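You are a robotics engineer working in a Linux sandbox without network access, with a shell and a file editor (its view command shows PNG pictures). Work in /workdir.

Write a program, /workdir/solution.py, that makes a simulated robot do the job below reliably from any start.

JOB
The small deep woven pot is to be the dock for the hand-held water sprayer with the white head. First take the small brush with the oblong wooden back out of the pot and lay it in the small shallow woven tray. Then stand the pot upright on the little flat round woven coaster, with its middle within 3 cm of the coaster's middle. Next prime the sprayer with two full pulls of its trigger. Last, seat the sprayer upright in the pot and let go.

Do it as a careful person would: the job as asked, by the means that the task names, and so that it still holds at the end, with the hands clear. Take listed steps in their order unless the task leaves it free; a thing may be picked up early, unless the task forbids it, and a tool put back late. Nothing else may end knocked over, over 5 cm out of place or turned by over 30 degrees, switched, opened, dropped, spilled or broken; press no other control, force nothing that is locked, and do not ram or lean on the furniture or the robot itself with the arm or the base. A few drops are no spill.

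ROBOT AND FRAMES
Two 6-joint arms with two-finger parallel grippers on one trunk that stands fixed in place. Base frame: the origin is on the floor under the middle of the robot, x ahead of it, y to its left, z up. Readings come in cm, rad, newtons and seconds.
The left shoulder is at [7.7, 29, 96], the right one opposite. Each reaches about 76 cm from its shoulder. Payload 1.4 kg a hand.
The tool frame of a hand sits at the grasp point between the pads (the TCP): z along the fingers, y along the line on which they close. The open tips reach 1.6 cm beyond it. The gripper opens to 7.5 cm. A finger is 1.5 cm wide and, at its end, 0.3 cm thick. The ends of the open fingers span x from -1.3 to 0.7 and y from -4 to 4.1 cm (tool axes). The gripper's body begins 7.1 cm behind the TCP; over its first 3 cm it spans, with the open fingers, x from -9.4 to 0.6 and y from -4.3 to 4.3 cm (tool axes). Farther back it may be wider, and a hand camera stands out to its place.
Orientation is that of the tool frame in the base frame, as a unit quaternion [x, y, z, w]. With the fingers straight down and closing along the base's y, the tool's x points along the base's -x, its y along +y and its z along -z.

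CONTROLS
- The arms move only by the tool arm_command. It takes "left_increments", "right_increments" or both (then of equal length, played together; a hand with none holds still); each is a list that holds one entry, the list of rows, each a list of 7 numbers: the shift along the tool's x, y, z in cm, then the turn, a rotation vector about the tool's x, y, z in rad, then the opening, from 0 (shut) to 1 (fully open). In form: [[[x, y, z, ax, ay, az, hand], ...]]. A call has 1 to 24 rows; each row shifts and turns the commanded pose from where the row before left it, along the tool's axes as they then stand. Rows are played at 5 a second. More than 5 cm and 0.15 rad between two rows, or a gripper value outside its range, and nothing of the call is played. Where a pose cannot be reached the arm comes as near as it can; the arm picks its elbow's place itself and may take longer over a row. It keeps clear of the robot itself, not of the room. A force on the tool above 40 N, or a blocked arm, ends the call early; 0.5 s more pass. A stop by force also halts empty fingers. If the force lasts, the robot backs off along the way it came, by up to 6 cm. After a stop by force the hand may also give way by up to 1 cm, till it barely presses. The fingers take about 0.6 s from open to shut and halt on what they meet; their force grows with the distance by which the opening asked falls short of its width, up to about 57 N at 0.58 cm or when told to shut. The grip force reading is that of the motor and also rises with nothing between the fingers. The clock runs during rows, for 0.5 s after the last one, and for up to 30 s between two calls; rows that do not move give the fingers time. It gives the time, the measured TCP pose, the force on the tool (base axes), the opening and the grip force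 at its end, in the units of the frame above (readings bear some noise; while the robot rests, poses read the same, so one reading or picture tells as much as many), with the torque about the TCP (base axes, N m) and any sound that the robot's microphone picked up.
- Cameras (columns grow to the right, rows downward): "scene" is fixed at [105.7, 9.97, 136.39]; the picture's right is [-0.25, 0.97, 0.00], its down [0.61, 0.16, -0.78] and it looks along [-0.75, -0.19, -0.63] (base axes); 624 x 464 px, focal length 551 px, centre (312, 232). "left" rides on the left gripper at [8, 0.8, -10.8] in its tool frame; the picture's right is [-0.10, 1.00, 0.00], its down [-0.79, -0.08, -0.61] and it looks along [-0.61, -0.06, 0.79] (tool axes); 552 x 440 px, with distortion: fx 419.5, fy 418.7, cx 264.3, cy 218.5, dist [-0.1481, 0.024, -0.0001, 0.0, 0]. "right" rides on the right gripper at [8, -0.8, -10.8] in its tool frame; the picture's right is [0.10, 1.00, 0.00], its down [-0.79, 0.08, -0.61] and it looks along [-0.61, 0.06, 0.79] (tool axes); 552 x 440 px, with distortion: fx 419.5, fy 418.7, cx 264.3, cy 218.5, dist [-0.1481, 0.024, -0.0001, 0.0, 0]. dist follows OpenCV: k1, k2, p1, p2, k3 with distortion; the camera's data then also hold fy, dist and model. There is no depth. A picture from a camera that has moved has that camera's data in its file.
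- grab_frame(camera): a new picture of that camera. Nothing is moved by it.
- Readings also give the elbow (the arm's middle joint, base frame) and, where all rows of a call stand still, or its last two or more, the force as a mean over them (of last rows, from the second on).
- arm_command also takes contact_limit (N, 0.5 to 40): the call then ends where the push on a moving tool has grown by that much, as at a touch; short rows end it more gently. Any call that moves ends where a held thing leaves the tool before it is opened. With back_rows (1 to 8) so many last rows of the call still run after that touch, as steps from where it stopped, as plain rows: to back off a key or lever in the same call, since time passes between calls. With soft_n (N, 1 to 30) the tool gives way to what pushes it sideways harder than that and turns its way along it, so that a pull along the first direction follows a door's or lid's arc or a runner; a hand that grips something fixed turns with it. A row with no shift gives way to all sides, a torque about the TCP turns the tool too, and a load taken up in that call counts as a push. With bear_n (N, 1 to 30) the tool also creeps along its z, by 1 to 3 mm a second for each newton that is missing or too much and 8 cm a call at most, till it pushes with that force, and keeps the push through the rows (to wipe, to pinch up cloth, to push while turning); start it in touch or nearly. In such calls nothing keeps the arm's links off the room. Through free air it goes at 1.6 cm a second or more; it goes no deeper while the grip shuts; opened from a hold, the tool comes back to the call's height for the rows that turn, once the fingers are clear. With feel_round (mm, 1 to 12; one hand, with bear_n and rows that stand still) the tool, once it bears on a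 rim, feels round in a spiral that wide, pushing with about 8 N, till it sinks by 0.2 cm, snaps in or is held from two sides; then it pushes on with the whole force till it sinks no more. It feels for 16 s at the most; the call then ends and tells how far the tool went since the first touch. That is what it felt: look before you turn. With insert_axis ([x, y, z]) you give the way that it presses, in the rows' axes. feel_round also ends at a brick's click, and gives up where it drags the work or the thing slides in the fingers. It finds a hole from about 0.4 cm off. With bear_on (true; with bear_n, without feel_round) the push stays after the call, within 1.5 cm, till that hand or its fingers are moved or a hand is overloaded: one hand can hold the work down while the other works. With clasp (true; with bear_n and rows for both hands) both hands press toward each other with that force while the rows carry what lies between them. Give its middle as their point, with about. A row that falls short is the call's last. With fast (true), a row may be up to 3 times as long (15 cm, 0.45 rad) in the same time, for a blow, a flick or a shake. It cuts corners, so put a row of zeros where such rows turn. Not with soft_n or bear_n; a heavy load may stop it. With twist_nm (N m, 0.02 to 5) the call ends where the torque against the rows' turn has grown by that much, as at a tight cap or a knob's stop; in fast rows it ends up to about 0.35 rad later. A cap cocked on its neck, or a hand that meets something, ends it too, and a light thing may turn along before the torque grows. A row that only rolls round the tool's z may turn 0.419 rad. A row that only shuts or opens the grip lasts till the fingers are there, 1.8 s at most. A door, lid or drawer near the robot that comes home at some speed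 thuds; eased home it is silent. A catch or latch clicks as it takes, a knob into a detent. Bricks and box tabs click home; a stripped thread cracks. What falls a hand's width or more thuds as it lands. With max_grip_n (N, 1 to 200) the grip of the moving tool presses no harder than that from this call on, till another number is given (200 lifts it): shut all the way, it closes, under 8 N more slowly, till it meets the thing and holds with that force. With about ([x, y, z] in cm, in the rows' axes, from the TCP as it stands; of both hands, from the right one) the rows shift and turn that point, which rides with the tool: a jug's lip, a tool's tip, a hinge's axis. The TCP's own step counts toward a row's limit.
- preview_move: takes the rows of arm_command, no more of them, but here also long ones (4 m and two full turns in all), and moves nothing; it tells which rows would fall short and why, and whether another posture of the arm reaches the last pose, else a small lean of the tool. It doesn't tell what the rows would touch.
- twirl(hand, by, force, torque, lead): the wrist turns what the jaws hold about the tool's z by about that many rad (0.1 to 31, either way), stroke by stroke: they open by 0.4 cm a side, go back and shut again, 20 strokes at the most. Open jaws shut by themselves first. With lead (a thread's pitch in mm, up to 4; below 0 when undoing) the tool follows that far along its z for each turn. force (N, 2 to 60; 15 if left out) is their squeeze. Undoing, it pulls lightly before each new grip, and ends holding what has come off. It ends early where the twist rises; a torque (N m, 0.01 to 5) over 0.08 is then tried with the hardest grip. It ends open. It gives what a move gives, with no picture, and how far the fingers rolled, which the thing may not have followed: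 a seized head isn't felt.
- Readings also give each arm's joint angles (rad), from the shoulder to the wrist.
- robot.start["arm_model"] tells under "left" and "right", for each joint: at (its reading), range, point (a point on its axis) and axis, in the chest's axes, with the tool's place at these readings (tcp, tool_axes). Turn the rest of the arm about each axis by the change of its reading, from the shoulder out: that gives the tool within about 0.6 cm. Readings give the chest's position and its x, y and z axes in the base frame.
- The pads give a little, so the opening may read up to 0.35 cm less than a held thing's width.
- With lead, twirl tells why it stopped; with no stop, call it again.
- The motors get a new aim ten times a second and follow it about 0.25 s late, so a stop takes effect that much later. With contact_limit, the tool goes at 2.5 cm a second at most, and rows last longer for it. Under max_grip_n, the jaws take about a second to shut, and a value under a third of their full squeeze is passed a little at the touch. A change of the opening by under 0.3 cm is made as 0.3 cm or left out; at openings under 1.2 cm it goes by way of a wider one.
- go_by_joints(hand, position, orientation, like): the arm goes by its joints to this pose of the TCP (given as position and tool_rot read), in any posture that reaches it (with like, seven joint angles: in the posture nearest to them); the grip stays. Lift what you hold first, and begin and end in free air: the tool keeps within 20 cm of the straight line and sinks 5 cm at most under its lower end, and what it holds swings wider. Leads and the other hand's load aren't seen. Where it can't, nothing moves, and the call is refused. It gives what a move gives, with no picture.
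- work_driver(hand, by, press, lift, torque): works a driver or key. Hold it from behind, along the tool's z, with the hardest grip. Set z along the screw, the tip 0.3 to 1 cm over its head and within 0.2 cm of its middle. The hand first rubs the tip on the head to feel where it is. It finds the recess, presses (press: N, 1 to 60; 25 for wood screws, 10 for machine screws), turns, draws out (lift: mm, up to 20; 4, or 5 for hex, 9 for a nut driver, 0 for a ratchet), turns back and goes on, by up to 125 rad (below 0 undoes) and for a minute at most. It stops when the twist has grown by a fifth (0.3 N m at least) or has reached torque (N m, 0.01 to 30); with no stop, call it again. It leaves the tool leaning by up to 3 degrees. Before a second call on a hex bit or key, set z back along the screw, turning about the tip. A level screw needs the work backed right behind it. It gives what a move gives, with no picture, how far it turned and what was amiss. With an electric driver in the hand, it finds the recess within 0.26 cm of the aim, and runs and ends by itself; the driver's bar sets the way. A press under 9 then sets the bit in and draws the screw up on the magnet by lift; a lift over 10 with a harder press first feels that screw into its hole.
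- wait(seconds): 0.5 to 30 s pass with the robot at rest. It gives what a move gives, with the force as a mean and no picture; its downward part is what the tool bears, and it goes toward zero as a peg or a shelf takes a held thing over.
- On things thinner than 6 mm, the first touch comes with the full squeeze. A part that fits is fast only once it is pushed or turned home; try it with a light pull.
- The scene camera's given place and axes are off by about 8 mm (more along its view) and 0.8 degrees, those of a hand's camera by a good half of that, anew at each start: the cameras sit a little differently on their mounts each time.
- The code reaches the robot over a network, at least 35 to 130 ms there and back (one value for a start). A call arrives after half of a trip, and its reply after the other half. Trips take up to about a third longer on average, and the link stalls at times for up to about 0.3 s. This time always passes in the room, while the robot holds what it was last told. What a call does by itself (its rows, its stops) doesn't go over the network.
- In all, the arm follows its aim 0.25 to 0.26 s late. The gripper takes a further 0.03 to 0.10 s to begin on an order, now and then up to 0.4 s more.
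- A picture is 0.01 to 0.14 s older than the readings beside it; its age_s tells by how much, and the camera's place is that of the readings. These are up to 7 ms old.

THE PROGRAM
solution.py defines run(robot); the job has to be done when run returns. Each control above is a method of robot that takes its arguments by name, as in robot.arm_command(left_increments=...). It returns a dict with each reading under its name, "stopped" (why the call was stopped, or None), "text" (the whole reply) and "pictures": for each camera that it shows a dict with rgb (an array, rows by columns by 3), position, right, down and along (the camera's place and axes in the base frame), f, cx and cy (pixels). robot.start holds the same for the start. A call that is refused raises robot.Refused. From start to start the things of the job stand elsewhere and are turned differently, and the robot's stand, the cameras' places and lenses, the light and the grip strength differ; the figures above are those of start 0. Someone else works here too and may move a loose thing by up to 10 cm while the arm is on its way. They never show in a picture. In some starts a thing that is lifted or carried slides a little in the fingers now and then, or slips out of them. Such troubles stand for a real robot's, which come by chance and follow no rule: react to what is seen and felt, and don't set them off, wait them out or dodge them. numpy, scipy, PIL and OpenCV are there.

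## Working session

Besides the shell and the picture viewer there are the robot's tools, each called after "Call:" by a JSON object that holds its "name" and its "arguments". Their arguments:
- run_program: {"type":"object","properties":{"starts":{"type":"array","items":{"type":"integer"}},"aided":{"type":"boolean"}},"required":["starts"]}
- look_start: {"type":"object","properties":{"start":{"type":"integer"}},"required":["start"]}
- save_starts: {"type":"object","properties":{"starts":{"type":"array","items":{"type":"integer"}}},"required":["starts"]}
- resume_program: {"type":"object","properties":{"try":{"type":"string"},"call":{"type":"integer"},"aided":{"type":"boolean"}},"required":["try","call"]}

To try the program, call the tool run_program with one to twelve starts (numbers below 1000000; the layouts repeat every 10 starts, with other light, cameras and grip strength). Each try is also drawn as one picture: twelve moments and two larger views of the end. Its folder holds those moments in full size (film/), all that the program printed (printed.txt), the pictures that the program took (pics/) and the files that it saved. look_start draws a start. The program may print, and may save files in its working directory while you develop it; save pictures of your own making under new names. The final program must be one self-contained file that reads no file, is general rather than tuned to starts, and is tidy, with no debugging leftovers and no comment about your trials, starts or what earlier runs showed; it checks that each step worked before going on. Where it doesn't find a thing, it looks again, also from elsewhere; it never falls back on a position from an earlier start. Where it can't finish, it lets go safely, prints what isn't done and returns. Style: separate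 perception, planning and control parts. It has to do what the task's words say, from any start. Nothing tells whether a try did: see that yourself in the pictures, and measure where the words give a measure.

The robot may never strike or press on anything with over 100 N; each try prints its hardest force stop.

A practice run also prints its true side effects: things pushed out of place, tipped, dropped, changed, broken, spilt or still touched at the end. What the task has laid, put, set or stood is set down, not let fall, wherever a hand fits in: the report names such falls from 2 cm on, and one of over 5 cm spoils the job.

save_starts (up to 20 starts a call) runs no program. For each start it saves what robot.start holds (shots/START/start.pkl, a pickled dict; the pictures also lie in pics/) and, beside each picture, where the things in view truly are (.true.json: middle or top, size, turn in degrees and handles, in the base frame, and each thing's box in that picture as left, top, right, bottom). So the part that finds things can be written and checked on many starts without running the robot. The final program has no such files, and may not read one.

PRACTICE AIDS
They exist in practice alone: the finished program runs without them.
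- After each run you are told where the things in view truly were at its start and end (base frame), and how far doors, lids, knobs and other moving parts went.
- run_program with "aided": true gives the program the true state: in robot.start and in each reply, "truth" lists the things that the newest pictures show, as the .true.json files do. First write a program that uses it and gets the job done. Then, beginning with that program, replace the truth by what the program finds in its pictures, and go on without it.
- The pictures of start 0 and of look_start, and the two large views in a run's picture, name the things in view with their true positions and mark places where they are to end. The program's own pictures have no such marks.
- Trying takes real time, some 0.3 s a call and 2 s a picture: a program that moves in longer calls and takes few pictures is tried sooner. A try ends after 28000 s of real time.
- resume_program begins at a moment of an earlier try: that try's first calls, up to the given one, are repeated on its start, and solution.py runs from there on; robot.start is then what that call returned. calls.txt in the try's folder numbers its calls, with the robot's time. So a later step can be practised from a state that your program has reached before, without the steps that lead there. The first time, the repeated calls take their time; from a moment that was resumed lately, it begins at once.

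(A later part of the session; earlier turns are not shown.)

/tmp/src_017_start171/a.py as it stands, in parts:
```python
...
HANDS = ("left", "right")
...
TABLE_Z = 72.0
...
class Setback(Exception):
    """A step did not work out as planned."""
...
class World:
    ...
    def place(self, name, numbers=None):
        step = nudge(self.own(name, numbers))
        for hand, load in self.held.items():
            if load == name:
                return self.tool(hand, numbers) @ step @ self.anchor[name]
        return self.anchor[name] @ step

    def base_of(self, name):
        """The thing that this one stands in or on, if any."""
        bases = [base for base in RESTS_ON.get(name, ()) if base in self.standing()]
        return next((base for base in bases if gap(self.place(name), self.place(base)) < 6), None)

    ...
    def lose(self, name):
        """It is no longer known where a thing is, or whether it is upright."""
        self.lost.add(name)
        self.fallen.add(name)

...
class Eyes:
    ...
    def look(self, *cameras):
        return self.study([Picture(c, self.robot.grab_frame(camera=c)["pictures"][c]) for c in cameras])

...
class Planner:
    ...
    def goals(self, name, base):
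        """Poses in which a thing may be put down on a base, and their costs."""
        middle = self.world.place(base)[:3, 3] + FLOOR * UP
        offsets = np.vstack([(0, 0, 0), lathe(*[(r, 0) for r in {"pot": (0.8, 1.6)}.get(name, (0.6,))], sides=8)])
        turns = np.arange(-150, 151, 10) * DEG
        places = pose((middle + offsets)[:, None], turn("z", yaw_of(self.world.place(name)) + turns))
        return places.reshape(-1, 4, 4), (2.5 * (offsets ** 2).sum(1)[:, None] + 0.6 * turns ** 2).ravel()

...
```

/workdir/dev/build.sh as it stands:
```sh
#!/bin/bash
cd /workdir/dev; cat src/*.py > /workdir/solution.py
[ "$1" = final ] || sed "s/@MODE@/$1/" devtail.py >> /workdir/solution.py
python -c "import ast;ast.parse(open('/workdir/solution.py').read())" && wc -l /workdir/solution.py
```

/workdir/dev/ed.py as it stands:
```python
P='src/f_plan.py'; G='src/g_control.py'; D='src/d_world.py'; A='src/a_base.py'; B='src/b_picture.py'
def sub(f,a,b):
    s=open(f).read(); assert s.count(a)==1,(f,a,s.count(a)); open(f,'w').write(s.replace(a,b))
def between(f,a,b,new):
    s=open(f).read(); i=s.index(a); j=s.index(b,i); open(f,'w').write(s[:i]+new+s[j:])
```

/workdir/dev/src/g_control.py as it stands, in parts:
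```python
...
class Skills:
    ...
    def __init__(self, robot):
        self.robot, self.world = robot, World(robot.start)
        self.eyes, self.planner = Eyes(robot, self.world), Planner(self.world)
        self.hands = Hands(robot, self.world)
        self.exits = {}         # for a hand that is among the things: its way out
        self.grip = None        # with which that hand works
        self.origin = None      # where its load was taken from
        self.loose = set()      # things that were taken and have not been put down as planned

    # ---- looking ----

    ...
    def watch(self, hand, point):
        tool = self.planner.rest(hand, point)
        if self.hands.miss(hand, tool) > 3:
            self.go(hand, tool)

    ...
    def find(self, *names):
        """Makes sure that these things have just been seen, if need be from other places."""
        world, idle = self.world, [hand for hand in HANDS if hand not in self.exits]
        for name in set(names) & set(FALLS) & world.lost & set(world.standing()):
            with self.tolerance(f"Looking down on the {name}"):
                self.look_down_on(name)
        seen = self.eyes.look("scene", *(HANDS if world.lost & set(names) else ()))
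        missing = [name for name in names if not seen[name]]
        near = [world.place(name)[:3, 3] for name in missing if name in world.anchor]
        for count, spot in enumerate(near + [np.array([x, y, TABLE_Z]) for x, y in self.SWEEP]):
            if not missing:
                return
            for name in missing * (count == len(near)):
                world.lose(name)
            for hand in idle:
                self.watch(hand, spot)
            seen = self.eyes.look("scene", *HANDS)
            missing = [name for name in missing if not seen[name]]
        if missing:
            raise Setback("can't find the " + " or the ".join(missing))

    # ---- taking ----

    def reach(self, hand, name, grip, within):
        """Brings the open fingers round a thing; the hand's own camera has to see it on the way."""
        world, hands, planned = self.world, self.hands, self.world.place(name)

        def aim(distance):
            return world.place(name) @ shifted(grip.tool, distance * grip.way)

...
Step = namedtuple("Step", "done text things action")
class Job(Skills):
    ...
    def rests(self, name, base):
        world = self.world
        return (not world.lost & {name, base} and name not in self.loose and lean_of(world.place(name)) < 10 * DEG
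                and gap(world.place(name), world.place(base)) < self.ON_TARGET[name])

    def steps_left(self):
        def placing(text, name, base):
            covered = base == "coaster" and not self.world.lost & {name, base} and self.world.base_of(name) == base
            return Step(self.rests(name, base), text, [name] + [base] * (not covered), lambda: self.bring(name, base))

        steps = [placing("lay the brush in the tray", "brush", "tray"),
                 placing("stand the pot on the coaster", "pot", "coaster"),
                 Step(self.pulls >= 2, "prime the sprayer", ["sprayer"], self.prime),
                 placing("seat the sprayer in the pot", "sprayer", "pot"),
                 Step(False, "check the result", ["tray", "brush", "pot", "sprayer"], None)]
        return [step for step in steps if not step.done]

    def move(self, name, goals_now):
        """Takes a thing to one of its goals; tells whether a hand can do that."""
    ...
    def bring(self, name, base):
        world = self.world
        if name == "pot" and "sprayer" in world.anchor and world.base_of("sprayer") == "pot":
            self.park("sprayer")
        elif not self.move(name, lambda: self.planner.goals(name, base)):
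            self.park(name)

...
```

Call:
{"name": "run_program", "arguments": {"starts": [173,174,175,176,177,178,179,180,181,182], "aided": true}}

```text
start 173: the program ran to its end; ended at 180 s after 130 calls; force stops 0; side effects: none; picture: runs/018_start173/film.png
truly, at the start (base frame, cm): small bristle brush middle [48.0, -9.0, 74.1], turned -90.0 degrees; small woven tray middle [50.3, -29.3, 73.1], turned -66.0 degrees; woven pot middle [48.0, -9.0, 75.0], turned -90.0 degrees; woven coaster middle [69.9, -5.9, 72.2], turned -134.0 degrees; trigger of the sprayer middle [61.0, 10.9, 89.1], turned to -0.0 degrees (shut 0.0, open 20.0); water sprayer middle [61.0, 7.0, 79.8], turned -90.0 degrees; woven pot top [48.0, -9.0, 72.3], turned -90.0 degrees; spray head of the water sprayer middle [61.0, 8.7, 83.1], turned -90.0 degrees
truly, at the end (base frame, cm): small bristle brush middle [50.4, -29.4, 74.1], turned -138.0 degrees; small woven tray middle [50.3, -29.3, 73.1], turned -66.0 degrees; woven pot middle [70.4, -5.7, 75.3], turned -98.0 degrees; woven coaster middle [69.9, -5.9, 72.2], turned -134.0 degrees; trigger of the sprayer middle [72.9, -2.1, 89.9], turned to -0.0 degrees (shut 0.0, open 20.0); water sprayer middle [71.7, -5.8, 80.6], turned -108.0 degrees; whole vine middle [50.1, 41.3, 72.4]; whole vine middle [51.2, 42.0, 72.4]; lid middle [51.0, -59.0, 83.9], turned -90.0 degrees; whole vine middle [51.2, 50.9, 72.4]; wood varnish tin middle [51.0, -59.0, 77.8], turned -90.0 degrees; long whole vine middle [35.3, 67.5, 72.2]; paint brush middle [67.0, -47.0, 72.8], turned 85.0 degrees
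truly, parts that move: trigger of the sprayer turns from 0 (shut) to 20 (open) degrees: -0 at the start, -0 to 20 on the way, -0 at the end
[belief of tray shifted 7 at call 5 ]
The job is done.

start 174: the program ran to its end; ended at 188 s after 131 calls; force stops 0; side effects: none; picture: runs/018_start174/film.png
truly, at the start (base frame, cm): small bristle brush middle [47.0, -10.2, 74.1], turned -90.0 degrees; small woven tray middle [39.5, -27.1, 73.1], turned 92.0 degrees; woven pot middle [47.0, -10.2, 75.0], turned -90.0 degrees; woven coaster middle [71.1, -15.9, 72.2], turned 167.0 degrees; trigger of the sprayer middle [60.0, 9.7, 89.1], turned to -0.0 degrees (shut 0.0, open 20.0); water sprayer middle [60.0, 5.8, 79.8], turned -90.0 degrees; woven pot top [47.0, -10.2, 72.3], turned -90.0 degrees; spray head of the water sprayer middle [60.0, 7.5, 83.1], turned -90.0 degrees; lid middle [46.0, -49.0, 83.9], turned -90.0 degrees; wood varnish tin middle [46.0, -49.0, 77.8], turned -90.0 degrees
truly, at the end (base frame, cm): small bristle brush middle [39.9, -27.0, 74.1], turned -139.0 degrees; small woven tray middle [39.5, -27.1, 73.1], turned 92.0 degrees; woven pot middle [70.3, -16.0, 75.3], turned -68.0 degrees; trigger of the sprayer middle [73.6, -13.0, 89.9], turned to -0.0 degrees (shut 0.0, open 20.0); water sprayer middle [71.2, -16.1, 80.6], turned -128.0 degrees; lid middle [46.0, -49.0, 83.9], turned -90.0 degrees; wood varnish tin middle [46.0, -49.0, 77.8], turned -90.0 degrees; whole vine middle [45.1, 51.3, 72.4]; peeled vine middle [30.6, 57.5, 72.1]; whole vine middle [46.2, 52.0, 72.4]; whole vine middle [46.2, 60.9, 72.4]
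truly, parts that move: trigger of the sprayer turns from 0 (shut) to 20 (open) degrees: -0 at the start, -0 to 20 on the way, -0 at the end
[belief of pot shifted 7 at call 39 ]
The job is done.

start 175: the program ran to its end; ended at 219 s after 165 calls; force stops 0; side effects: none; picture: runs/018_start175/film.png
truly, at the start (base frame, cm): small bristle brush middle [47.0, 16.5, 74.1], turned -90.0 degrees; small woven tray middle [43.3, -13.7, 73.1], turned -148.0 degrees; woven pot middle [47.0, 16.5, 75.0], turned -90.0 degrees; woven coaster middle [68.6, 13.4, 72.2], turned -164.0 degrees; trigger of the sprayer middle [60.0, 36.4, 89.1], turned to -0.0 degrees (shut 0.0, open 20.0); water sprayer middle [60.0, 32.5, 79.8], turned -90.0 degrees; woven pot top [47.0, 16.5, 72.3], turned -90.0 degrees; spray head of the water sprayer middle [60.0, 34.2, 83.1], turned -90.0 degrees; whole vine middle [45.1, 51.3, 72.4]; whole vine middle [46.2, 52.0, 72.4]; peeled vine middle [30.6, 57.5, 72.1]
truly, at the end (base frame, cm): small bristle brush middle [43.3, -14.1, 74.1], turned -68.0 degrees; small woven tray middle [43.3, -13.7, 73.1], turned -147.0 degrees; woven pot middle [68.7, 13.1, 75.3], turned -107.0 degrees; trigger of the sprayer middle [72.5, 15.2, 89.9], turned to -0.0 degrees (shut 0.0, open 20.0); water sprayer middle [69.7, 12.4, 80.6], turned -135.0 degrees; whole vine middle [45.1, 51.3, 72.4]; peeled vine middle [30.6, 57.5, 72.1]; whole vine middle [46.2, 52.0, 72.4]; whole vine middle [46.2, 60.9, 72.4]; whole vine middle [36.3, 66.3, 72.4]; paint brush middle [66.0, -21.5, 72.8], turned 85.0 degrees
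truly, parts that move: trigger of the sprayer turns from 0 (shut) to 20 (open) degrees: -0 at the start, -0 to 20 on the way, -0 at the end
[belief of pot shifted 6 at call 90 ]
The job is done.

start 176: the program ran to its end; ended at 206 s after 133 calls; force stops 0; side effects: none; picture: runs/018_start176/film.png
truly, at the start (base frame, cm): small bristle brush middle [54.6, -9.0, 74.1], turned -90.0 degrees; small woven tray middle [59.3, -30.2, 73.1], turned -170.0 degrees; woven pot middle [54.6, -9.0, 75.0], turned -90.0 degrees; woven coaster middle [74.1, -5.2, 72.2], turned -151.0 degrees; trigger of the sprayer middle [67.6, 10.9, 89.1], turned to -0.0 degrees (shut 0.0, open 20.0); water sprayer middle [67.6, 7.0, 79.8], turned -90.0 degrees; woven pot top [54.6, -9.0, 72.3], turned -90.0 degrees; spray head of the water sprayer middle [67.6, 8.7, 83.1], turned -90.0 degrees
truly, at the end (base frame, cm): small bristle brush middle [59.4, -30.2, 74.1], turned -152.0 degrees; small woven tray middle [59.3, -30.2, 73.1], turned -170.0 degrees; woven pot middle [73.9, -5.7, 75.3], turned -75.0 degrees; trigger of the sprayer middle [75.9, -1.1, 89.9], turned to -0.0 degrees (shut 0.0, open 20.0); water sprayer middle [74.7, -4.9, 80.6], turned -108.0 degrees; peeled vine middle [30.6, 47.5, 72.1]; whole vine middle [45.1, 41.3, 72.4]; whole vine middle [46.2, 42.0, 72.4]; lid middle [46.0, -59.0, 83.9], turned -90.0 degrees; whole vine middle [46.2, 50.9, 72.4]; wood varnish tin middle [46.0, -59.0, 77.8], turned -90.0 degrees; long whole vine middle [30.3, 67.5, 72.2]
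truly, parts that move: trigger of the sprayer turns from 0 (shut) to 20 (open) degrees: -0 at the start, -0 to 20 on the way, -0 at the end
The job is done.

start 177: the program ran to its end; ended at 202 s after 139 calls; force stops 0; side effects: none; picture: runs/018_start177/film.png
truly, at the start (base frame, cm): small bristle brush middle [52.0, -3.9, 74.1], turned -90.0 degrees; small woven tray middle [44.3, -23.5, 73.1], turned 112.0 degrees; woven pot middle [52.0, -3.9, 75.0], turned -90.0 degrees; woven coaster middle [72.4, 0.2, 72.2], turned -28.0 degrees; trigger of the sprayer middle [65.0, 16.0, 89.1], turned to -0.0 degrees (shut 0.0, open 20.0); water sprayer middle [65.0, 12.1, 79.8], turned -90.0 degrees; woven pot top [52.0, -3.9, 72.3], turned -90.0 degrees; spray head of the water sprayer middle [65.0, 13.8, 83.1], turned -90.0 degrees
truly, at the end (base frame, cm): small bristle brush middle [45.2, -23.1, 74.1], turned -130.0 degrees; small woven tray middle [44.3, -23.5, 73.1], turned 112.0 degrees; woven pot middle [71.5, 0.3, 75.3], turned -100.0 degrees; trigger of the sprayer middle [72.9, 4.4, 89.9], turned to -0.0 degrees (shut 0.0, open 20.0); water sprayer middle [71.7, 0.7, 80.6], turned -109.0 degrees; woven pot top [71.5, 0.3, 72.7], turned -100.0 degrees; peeled vine middle [35.6, 47.5, 72.1]; whole vine middle [50.1, 41.3, 72.4]; whole vine middle [51.2, 42.0, 72.4]; whole vine middle [41.3, 56.3, 72.4]; lid middle [51.0, -59.0, 83.9], turned -90.0 degrees; whole vine middle [51.2, 50.9, 72.4]; wood varnish tin middle [51.0, -59.0, 77.8], turned -90.0 degrees; long whole vine middle [35.3, 67.5, 72.2]; whole vine middle [45.0, 66.3, 72.7]
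truly, parts that move: trigger of the sprayer turns from 0 (shut) to 20 (open) degrees: -0 at the start, -0 to 20 on the way, -0 at the end
[belief of coaster shifted 7 at call 44 ]
The job is done.

start 178: the program ran to its end; ended at 210 s after 138 calls; force stops 0; side effects: none; picture: runs/018_start178/film.png
truly, at the start (base frame, cm): small bristle brush middle [47.0, 1.9, 74.1], turned -90.0 degrees; small woven tray middle [43.6, -22.7, 73.1], turned -8.0 degrees; woven pot middle [47.0, 1.9, 75.0], turned -90.0 degrees; woven coaster middle [66.3, 2.2, 72.2], turned -152.0 degrees; trigger of the sprayer middle [60.0, 21.8, 89.1], turned to -0.0 degrees (shut 0.0, open 20.0); water sprayer middle [60.0, 17.9, 79.8], turned -90.0 degrees; woven pot top [47.0, 1.9, 72.3], turned -90.0 degrees; spray head of the water sprayer middle [60.0, 19.6, 83.1], turned -90.0 degrees
truly, at the end (base frame, cm): small bristle brush middle [44.4, -22.5, 74.1], turned -119.0 degrees; small woven tray middle [43.6, -22.7, 73.1], turned -8.0 degrees; woven pot middle [66.6, 1.6, 75.3], turned -95.0 degrees; woven coaster middle [66.3, 2.2, 72.2], turned -152.0 degrees; trigger of the sprayer middle [68.9, 6.0, 89.9], turned to -0.0 degrees (shut 0.0, open 20.0); water sprayer middle [67.6, 2.2, 80.6], turned -109.0 degrees; lid middle [46.0, -54.0, 83.9], turned -90.0 degrees; whole vine middle [45.1, 46.3, 72.4]; wood varnish tin middle [46.0, -54.0, 77.8], turned -90.0 degrees; whole vine middle [46.2, 47.0, 72.4]; whole vine middle [46.2, 55.9, 72.4]; paint brush middle [66.0, -36.1, 72.8], turned 85.0 degrees
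truly, parts that move: trigger of the sprayer turns from 0 (shut) to 20 (open) degrees: -0 at the start, -0 to 20 on the way, -0 at the end
[belief of tray shifted 8 at call 5 ]
The job is done.

start 179: the program ran to its end; ended at 204 s after 136 calls; force stops 0; side effects: none; picture: runs/018_start179/film.png
truly, at the start (base frame, cm): small bristle brush middle [47.0, -0.6, 74.1], turned -90.0 degrees; small woven tray middle [46.9, -31.9, 73.1], turned -36.0 degrees; woven pot middle [47.0, -0.6, 75.0], turned -90.0 degrees; woven coaster middle [64.7, -1.4, 72.2], turned 11.0 degrees; trigger of the sprayer middle [60.0, 19.3, 89.1], turned to -0.0 degrees (shut 0.0, open 20.0); water sprayer middle [60.0, 15.4, 79.8], turned -90.0 degrees; woven pot top [47.0, -0.6, 72.3], turned -90.0 degrees; spray head of the water sprayer middle [60.0, 17.1, 83.1], turned -90.0 degrees
truly, at the end (base frame, cm): small bristle brush middle [47.1, -31.9, 74.1], turned -141.0 degrees; small woven tray middle [46.9, -31.9, 73.1], turned -36.0 degrees; woven pot middle [65.0, -1.4, 75.3], turned -101.0 degrees; trigger of the sprayer middle [66.7, 3.5, 89.9], turned to -0.0 degrees (shut 0.0, open 20.0); water sprayer middle [65.6, -0.3, 80.6], turned -107.0 degrees; peeled vine middle [30.6, 47.5, 72.1]; whole vine middle [45.1, 41.3, 72.4]; whole vine middle [46.2, 42.0, 72.4]; lid middle [46.0, -59.0, 83.9], turned -90.0 degrees; whole vine middle [46.2, 50.9, 72.4]; wood varnish tin middle [46.0, -59.0, 77.8], turned -90.0 degrees; long whole vine middle [30.3, 67.5, 72.2]; paint brush middle [66.0, -38.6, 72.8], turned 85.0 degrees
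truly, parts that move: trigger of the sprayer turns from 0 (shut) to 20 (open) degrees: -0 at the start, -0 to 20 on the way, -0 at the end
The job is done.

start 180: the program ran to its end; ended at 480 s after 503 calls; force stops 0; side effects: none; picture: runs/018_start180/film.png
truly, at the start (base frame, cm): small bristle brush middle [39.2, -4.0, 74.1], turned -90.0 degrees; small woven tray middle [37.7, -23.3, 73.1], turned -164.0 degrees; woven pot middle [39.2, -4.0, 75.0], turned -90.0 degrees; woven coaster middle [63.7, -3.6, 72.2], turned 13.0 degrees; trigger of the sprayer middle [52.2, 15.9, 89.1], turned to -0.0 degrees (shut 0.0, open 20.0); water sprayer middle [52.2, 12.0, 79.8], turned -90.0 degrees; woven pot top [39.2, -4.0, 72.3], turned -90.0 degrees; spray head of the water sprayer middle [52.2, 13.7, 83.1], turned -90.0 degrees
truly, at the end (base frame, cm): small bristle brush middle [37.7, -23.1, 74.1], turned -129.0 degrees; small woven tray middle [37.7, -23.3, 73.1], turned -164.0 degrees; woven pot middle [63.9, -3.2, 75.3], turned -110.0 degrees; woven coaster middle [63.7, -3.6, 72.2], turned 13.0 degrees; trigger of the sprayer middle [52.1, 16.4, 89.1], turned to -0.0 degrees (shut 0.0, open 20.0); water sprayer middle [52.1, 12.5, 79.8], turned -90.0 degrees; woven pot top [63.9, -3.2, 72.7], turned -110.0 degrees; lid middle [46.0, -54.0, 83.9], turned -90.0 degrees; spray head of the water sprayer middle [52.1, 14.2, 83.1], turned -90.0 degrees; whole vine middle [45.1, 46.3, 72.4]; peeled vine middle [30.6, 52.5, 72.1]; whole vine middle [46.2, 47.0, 72.4]; wood varnish tin middle [46.0, -54.0, 77.8], turned -90.0 degrees; whole vine middle [46.2, 55.9, 72.4]; whole vine middle [36.3, 61.3, 72.4]; paint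 brush middle [58.2, -42.0, 72.8], turned 85.0 degrees
truly, parts that move: trigger of the sprayer turns from 0 (shut) to 20 (open) degrees: -0 at the start, -0 to 20 on the way, -0 at the end
[belief of pot shifted 8 at call 92 ]
Trying to stand the pot on the coaster: can't find the coaster
Trying to stand the pot on the coaster: can't find the coaster
Trying to stand the pot on the coaster: can't find the coaster
Trying to stand the pot on the coaster: can't find the coaster
Trying to stand the pot on the coaster: can't find the coaster
Trying to stand the pot on the coaster: can't find the coaster
Trying to stand the pot on the coaster: can't find the coaster
Trying to stand the pot on the coaster: can't find the coaster
Trying to stand the pot on the coaster: can't find the coaster
Trying to stand the pot on the coaster: can't find the coaster
Trying to stand the pot on the coaster: can't find the coaster
Trying to stand the pot on the coaster: can't find the coaster
Trying to stand the pot on the coaster: can't find the coaster
Trying to stand the pot on the coaster: can't find the coaster
Not done: stand the pot on the coaster; seat the sprayer in the pot; check the result

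start 181: the program ran to its end; ended at 197 s after 134 calls; force stops 0; side effects: none; picture: runs/018_start181/film.png
truly, at the start (base frame, cm): small bristle brush middle [38.1, 1.0, 74.1], turned -90.0 degrees; small woven tray middle [38.0, -25.3, 73.1], turned -1.0 degrees; woven pot middle [38.1, 1.0, 75.0], turned -90.0 degrees; woven coaster middle [61.7, 1.9, 72.2], turned -115.0 degrees; trigger of the sprayer middle [51.1, 20.9, 89.1], turned to -0.0 degrees (shut 0.0, open 20.0); water sprayer middle [51.1, 17.0, 79.8], turned -90.0 degrees; woven pot top [38.1, 1.0, 72.3], turned -90.0 degrees; spray head of the water sprayer middle [51.1, 18.7, 83.1], turned -90.0 degrees
truly, at the end (base frame, cm): small bristle brush middle [38.1, -25.4, 74.1], turned -140.0 degrees; small woven tray middle [38.0, -25.3, 73.1], turned 0.0 degrees; woven pot middle [62.7, 1.3, 75.3], turned -65.0 degrees; woven coaster middle [61.7, 1.9, 72.2], turned -115.0 degrees; trigger of the sprayer middle [65.8, 6.5, 89.9], turned to -0.0 degrees (shut 0.0, open 20.0); water sprayer middle [63.9, 3.1, 80.6], turned -119.0 degrees; lid middle [46.0, -49.0, 83.9], turned -90.0 degrees; wood varnish tin middle [46.0, -49.0, 77.8], turned -90.0 degrees; whole vine middle [45.1, 51.3, 72.4]; whole vine middle [46.2, 52.0, 72.4]; peeled vine middle [30.6, 57.5, 72.1]; paint brush middle [57.1, -37.0, 72.8], turned 85.0 degrees; whole vine middle [46.2, 60.9, 72.4]
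truly, parts that move: trigger of the sprayer turns from 0 (shut) to 20 (open) degrees: -0 at the start, -0 to 20 on the way, -0 at the end
The job is done.

start 182: the program ran to its end; ended at 186 s after 130 calls; force stops 0; side effects: none; picture: runs/018_start182/film.png
truly, at the start (base frame, cm): small bristle brush middle [47.0, -11.8, 74.1], turned -90.0 degrees; small woven tray middle [45.0, -32.4, 73.1], turned 90.0 degrees; woven pot middle [47.0, -11.8, 75.0], turned -90.0 degrees; woven coaster middle [67.9, -13.2, 72.2], turned -130.0 degrees; trigger of the sprayer middle [60.0, 8.1, 89.1], turned to -0.0 degrees (shut 0.0, open 20.0); water sprayer middle [60.0, 4.2, 79.8], turned -90.0 degrees; woven pot top [47.0, -11.8, 72.3], turned -90.0 degrees; lid middle [46.0, -49.0, 83.9], turned -90.0 degrees; spray head of the water sprayer middle [60.0, 5.9, 83.1], turned -90.0 degrees; wood varnish tin middle [46.0, -49.0, 77.8], turned -90.0 degrees
truly, at the end (base frame, cm): small bristle brush middle [44.7, -32.3, 74.1], turned -143.0 degrees; small woven tray middle [45.0, -32.4, 73.1], turned 90.0 degrees; woven pot middle [68.7, -13.0, 75.3], turned -99.0 degrees; woven coaster middle [67.9, -13.2, 72.2], turned -130.0 degrees; trigger of the sprayer middle [72.0, -8.9, 89.9], turned to -0.0 degrees (shut 0.0, open 20.0); water sprayer middle [70.1, -12.4, 80.6], turned -118.0 degrees; lid middle [46.0, -49.0, 83.9], turned -90.0 degrees; wood varnish tin middle [46.0, -49.0, 77.8], turned -90.0 degrees; whole vine middle [45.1, 51.3, 72.4]; whole vine middle [46.2, 52.0, 72.4]; paint brush middle [66.0, -49.8, 72.8], turned 85.0 degrees
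truly, parts that move: trigger of the sprayer turns from 0 (shut) to 20 (open) degrees: -0 at the start, -0 to 20 on the way, -0 at the end
The job is done.
```

```bash
cd /workdir/dev; python sl.py 00 01 2>&1 | grep -E "sprayer dt|pot dt|brush dt" | grep -v INJ | cut -c1-330 | tail -50; ls ../runs | wc -l
```

```text
100
```

```bash
cd /workdir/dev; ls ../runs | tr '\n' ' '; python sl.py 0 2>&1 | tail -100 | awk 'NF>1' | cut -c1-400
```

```text
002_start0 003_start13 003_start24 003_start8 003_start9 006_start0 007_start0 007_start1 007_start2 007_start3 007_start4 007_start5 007_start6 007_start7 007_start8 007_start9 008_start3 008_start5 008_start7 008_start8 009_start103 009_start106 009_start107 009_start108 010_start110 010_start111 010_start112 010_start113 010_start114 010_start115 010_start118 010_start119 011_start119 011_start120 011_start121 011_start122 011_start123 011_start124 011_start125 011_start126 011_start127 011_start128 011_start129 011_start130 012_start131 012_start132 012_start133 012_start134 012_start135 012_start136 012_start137 012_start138 012_start139 012_start140 013_start135 013_start136 013_start140 014_start141 014_start142 014_start143 014_start144 014_start145 014_start146 014_start147 014_start148 014_start149 014_start150 015_start142 016_start151 016_start152 016_start153 016_start154 016_start155 016_start156 016_start157 016_start158 016_start159 016_start160 016_start161 016_start162 017_start163 017_start164 017_start165 017_start166 017_start167 017_start168 017_start169 017_start170 017_start171 017_start172 018_start173 018_start174 018_start175 018_start176 018_start177 018_start178 018_start179 018_start180 018_start181 018_start182 Traceback (most recent call last):
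  File "/workdir/dev/sl.py", line 9, in <module>
    for i,(n,k,r) in enumerate(L):
ValueError: not enough values to unpack (expected 3, got 2)
```

```bash
cd /workdir/dev; timeout 550 python sl.py 007 008 009 01 2>&1 | tail -100 | awk 'NF>1' | sed 's/ | /\n      /g' | grep -v INJ | cut -c1-200
```

```text
007_start0 104 sprayer dt 5.1 dz 1.7 o 3.6>3.8 f0 foot 72.2>71.9 tilt 12 
007_start1 35 brush dt 4.5 dz 7.7 o 3.5>0.0 f36 foot 74.5>72.4 tilt 0 LEFT
007_start8 19 brush dt 3.8 dz 8.2 o 3.5>0.0 f39 foot 73.8>72.0 tilt 44 LEFT
010_start114 15 brush dt 3.8 dz 8.2 o 3.5>0.0 f38 foot 74.5>71.9 tilt 49 LEFT
010_start119 107 sprayer dt 4.2 dz 3.7 o 3.6>2.0 f53 foot 73.8>72.0 tilt 12 
      162 sprayer dt 2.1 dz 5.4 o 3.6>2.1 f53 foot 72.4>72.4 tilt 0 LEFT
      178 sprayer dt 2.2 dz 3.8 o 3.5>3.8 f0 foot 72.3>72.4 tilt 0 
011_start119 104 sprayer dt 2.0 dz 2.8 o 3.6>2.5 f50 foot 72.0>71.9 tilt 16 
011_start123 16 brush dt 3.7 dz 7.6 o 3.5>0.0 f37 foot 74.3>72.4 tilt 0 LEFT
      38 brush dt 3.3 dz 8.5 o 3.5>0.0 f38 foot 74.3>72.4 tilt 0 LEFT
      94 pot dt 1.4 dz 2.3 o 0.5>0.8 f0 foot 72.0>71.4 tilt 10 
011_start125 16 brush dt 4.0 dz 8.5 o 3.5>0.0 f38 foot 73.0>72.0 tilt 78 LEFT
011_start126 52 pot dt 6.9 dz 3.2 o 0.7>0.0 f38 foot 74.0>71.9 tilt 3 LEFT
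011_start128 51 pot dt 1.4 dz 2.4 o 0.5>0.9 f2 foot 72.0>71.3 tilt 13 
      138 sprayer dt 4.4 dz 8.9 o 3.6>2.1 f58 foot 73.4>74.2 tilt 15 
011_start130 52 pot dt 1.4 dz 2.4 o 0.5>0.8 f2 foot 72.0>71.8 tilt 11 
      77 pot dt 1.4 dz 2.3 o 0.5>0.8 f2 foot 72.0>71.5 tilt 12 
012_start135 15 brush dt 1.3 dz 2.5 o 3.5>3.6 f0 foot 72.4>72.3 tilt 10 
      152 sprayer dt 1.5 dz 2.6 o 3.6>3.7 f0 foot 72.0>71.8 tilt 15 
      124 sprayer dt 1.9 dz 3.9 o 3.7>2.2 f16 foot 71.9>72.0 tilt 0 LEFT
014_start141 16 brush dt 3.0 dz 8.2 o 3.5>0.0 f41 foot 74.5>72.4 tilt 0 LEFT
      164 sprayer dt 4.1 dz 11.7 o 3.6>0.9 f0 foot 74.0>72.0 tilt 0 LEFT
014_start144 19 brush dt 7.8 dz 6.1 o 3.5>0.0 f39 foot 80.6>72.1 tilt 81 LEFT
      130 sprayer dt 3.6 dz 9.8 o 3.6>1.2 f0 foot 74.1>72.0 tilt 0 LEFT
015_start142 106 sprayer dt 1.8 dz 2.6 o 3.6>3.8 f0 foot 72.0>72.0 tilt 0 
016_start152 14 brush dt 1.5 dz 2.2 o 3.5>3.6 f1 foot 72.4>72.8 tilt 3 
016_start157 107 sprayer dt 2.0 dz 3.2 o 3.6>3.2 f0 foot 72.0>71.9 tilt 5 
      132 sprayer dt 4.1 dz 11.3 o 3.6>1.6 f0 foot 74.1>72.0 tilt 0 LEFT
016_start161 15 brush dt 1.4 dz 2.0 o 3.5>3.6 f0 foot 72.4>74.1 tilt 1 
```

```bash
cd /workdir/dev; python - <<'E'
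from ed import *
sub(G,"""        self.loose = set()      # things that were taken and have not been put down as planned
""","""        self.loose = set()      # things that were taken and have not been put down as planned
        self.missing = []       # things that the last search did not find
""")
between(G,"        missing = [name for name in names if not seen[name]]\n","    # ---- taking ----","""        self.missing = [name for name in names if not seen[name]]
        near = [world.place(name)[:3, 3] for name in self.missing if name in world.anchor]
        for count, spot in enumerate(near + [np.array([x, y, TABLE_Z]) for x, y in self.SWEEP]):
            if not self.missing:
                return
            for name in self.missing * (count == len(near)):
                world.lose(name)
            for hand in idle:
                self.watch(hand, spot)
            seen = self.eyes.look("scene", *HANDS)
            self.missing = [name for name in self.missing if not seen[name]]
        if self.missing:
            raise Setback("can't find the " + " or the ".join(self.missing))

""")
sub(G,"""            covered = base == "coaster" and not self.world.lost & {name, base} and self.world.base_of(name) == base
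            return Step(self.rests(name, base), text, [name] + [base] * (not covered), lambda: self.bring(name, base))
""","""            things = [name] if base == "coaster" and self.coaster_covered() else [name, base]
            return Step(self.rests(name, base), text, things, lambda: self.bring(name, base))
""")
sub(G,"""    def steps_left(self):
""","""    def coaster_covered(self):
        \"\"\"Whether the pot is seen to hide the coaster, or may do so because that is nowhere else.\"\"\"
        world = self.world
        return "coaster" in self.missing or (not world.lost & {"pot", "coaster"} and world.base_of("pot") == "coaster")

    def steps_left(self):
""")
sub(G,"elif not self.move(name, lambda: self.planner.goals(name, base)):","elif base in world.lost or not self.move(name, lambda: self.planner.goals(name, base)):")
E
grep -n "def between" -A8 ed.py; sed -n '/def find/,/def reach/p' src/g_control.py; ./build.sh move
```

```text
4:def between(f,a,b,new):
5-    s=open(f).read(); i=s.index(a); j=s.index(b,i); open(f,'w').write(s[:i]+new+s[j:])
    def find(self, *names):
        """Makes sure that these things have just been seen, if need be from other places."""
        world, idle = self.world, [hand for hand in HANDS if hand not in self.exits]
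        for name in set(names) & set(FALLS) & world.lost & set(world.standing()):
            with self.tolerance(f"Looking down on the {name}"):
                self.look_down_on(name)
        seen = self.eyes.look("scene", *(HANDS if world.lost & set(names) else ()))
        self.missing = [name for name in names if not seen[name]]
        near = [world.place(name)[:3, 3] for name in self.missing if name in world.anchor]
        for count, spot in enumerate(near + [np.array([x, y, TABLE_Z]) for x, y in self.SWEEP]):
            if not self.missing:
                return
            for name in self.missing * (count == len(near)):
                world.lose(name)
            for hand in idle:
                self.watch(hand, spot)
            seen = self.eyes.look("scene", *HANDS)
            self.missing = [name for name in self.missing if not seen[name]]
        if self.missing:
            raise Setback("can't find the " + " or the ".join(self.missing))

    # ---- taking ----

    def reach(self, hand, name, grip, within):
1551 /workdir/solution.py
```

Call:
{"name": "run_program", "arguments": {"starts": [180], "aided": true}}

```text
start 180: the program ran to its end; ended at 291 s after 228 calls; force stops 0; side effects: none; picture: runs/019_start180/film.png
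truly, at the start (base frame, cm): small bristle brush middle [39.2, -4.0, 74.1], turned -90.0 degrees; small woven tray middle [37.7, -23.3, 73.1], turned -164.0 degrees; woven pot middle [39.2, -4.0, 75.0], turned -90.0 degrees; woven coaster middle [63.7, -3.6, 72.2], turned 13.0 degrees; trigger of the sprayer middle [52.2, 15.9, 89.1], turned to -0.0 degrees (shut 0.0, open 20.0); water sprayer middle [52.2, 12.0, 79.8], turned -90.0 degrees; woven pot top [39.2, -4.0, 72.3], turned -90.0 degrees; spray head of the water sprayer middle [52.2, 13.7, 83.1], turned -90.0 degrees
truly, at the end (base frame, cm): small bristle brush middle [37.8, -23.2, 74.1], turned -129.0 degrees; small woven tray middle [37.7, -23.3, 73.1], turned -164.0 degrees; woven pot middle [64.3, -3.7, 75.3], turned -103.0 degrees; woven coaster middle [63.7, -3.6, 72.2], turned 13.0 degrees; trigger of the sprayer middle [67.0, -0.5, 89.9], turned to -0.0 degrees (shut 0.0, open 20.0); water sprayer middle [65.1, -3.9, 80.6], turned -119.0 degrees; lid middle [46.0, -54.0, 83.9], turned -90.0 degrees; whole vine middle [45.1, 46.3, 72.4]; peeled vine middle [30.6, 52.5, 72.1]; whole vine middle [46.2, 47.0, 72.4]; wood varnish tin middle [46.0, -54.0, 77.8], turned -90.0 degrees; whole vine middle [46.2, 55.9, 72.4]; whole vine middle [36.3, 61.3, 72.4]; paint brush middle [58.2, -42.0, 72.8], turned 85.0 degrees
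truly, parts that move: trigger of the sprayer turns from 0 (shut) to 20 (open) degrees: -0 at the start, -0 to 20 on the way, -0 at the end
[belief of pot shifted 8 at call 92 ]
Trying to stand the pot on the coaster: can't find the coaster
The job is done.
```

```bash
cd /workdir/dev; ./build.sh
```

```text
1551 /workdir/solution.py
```

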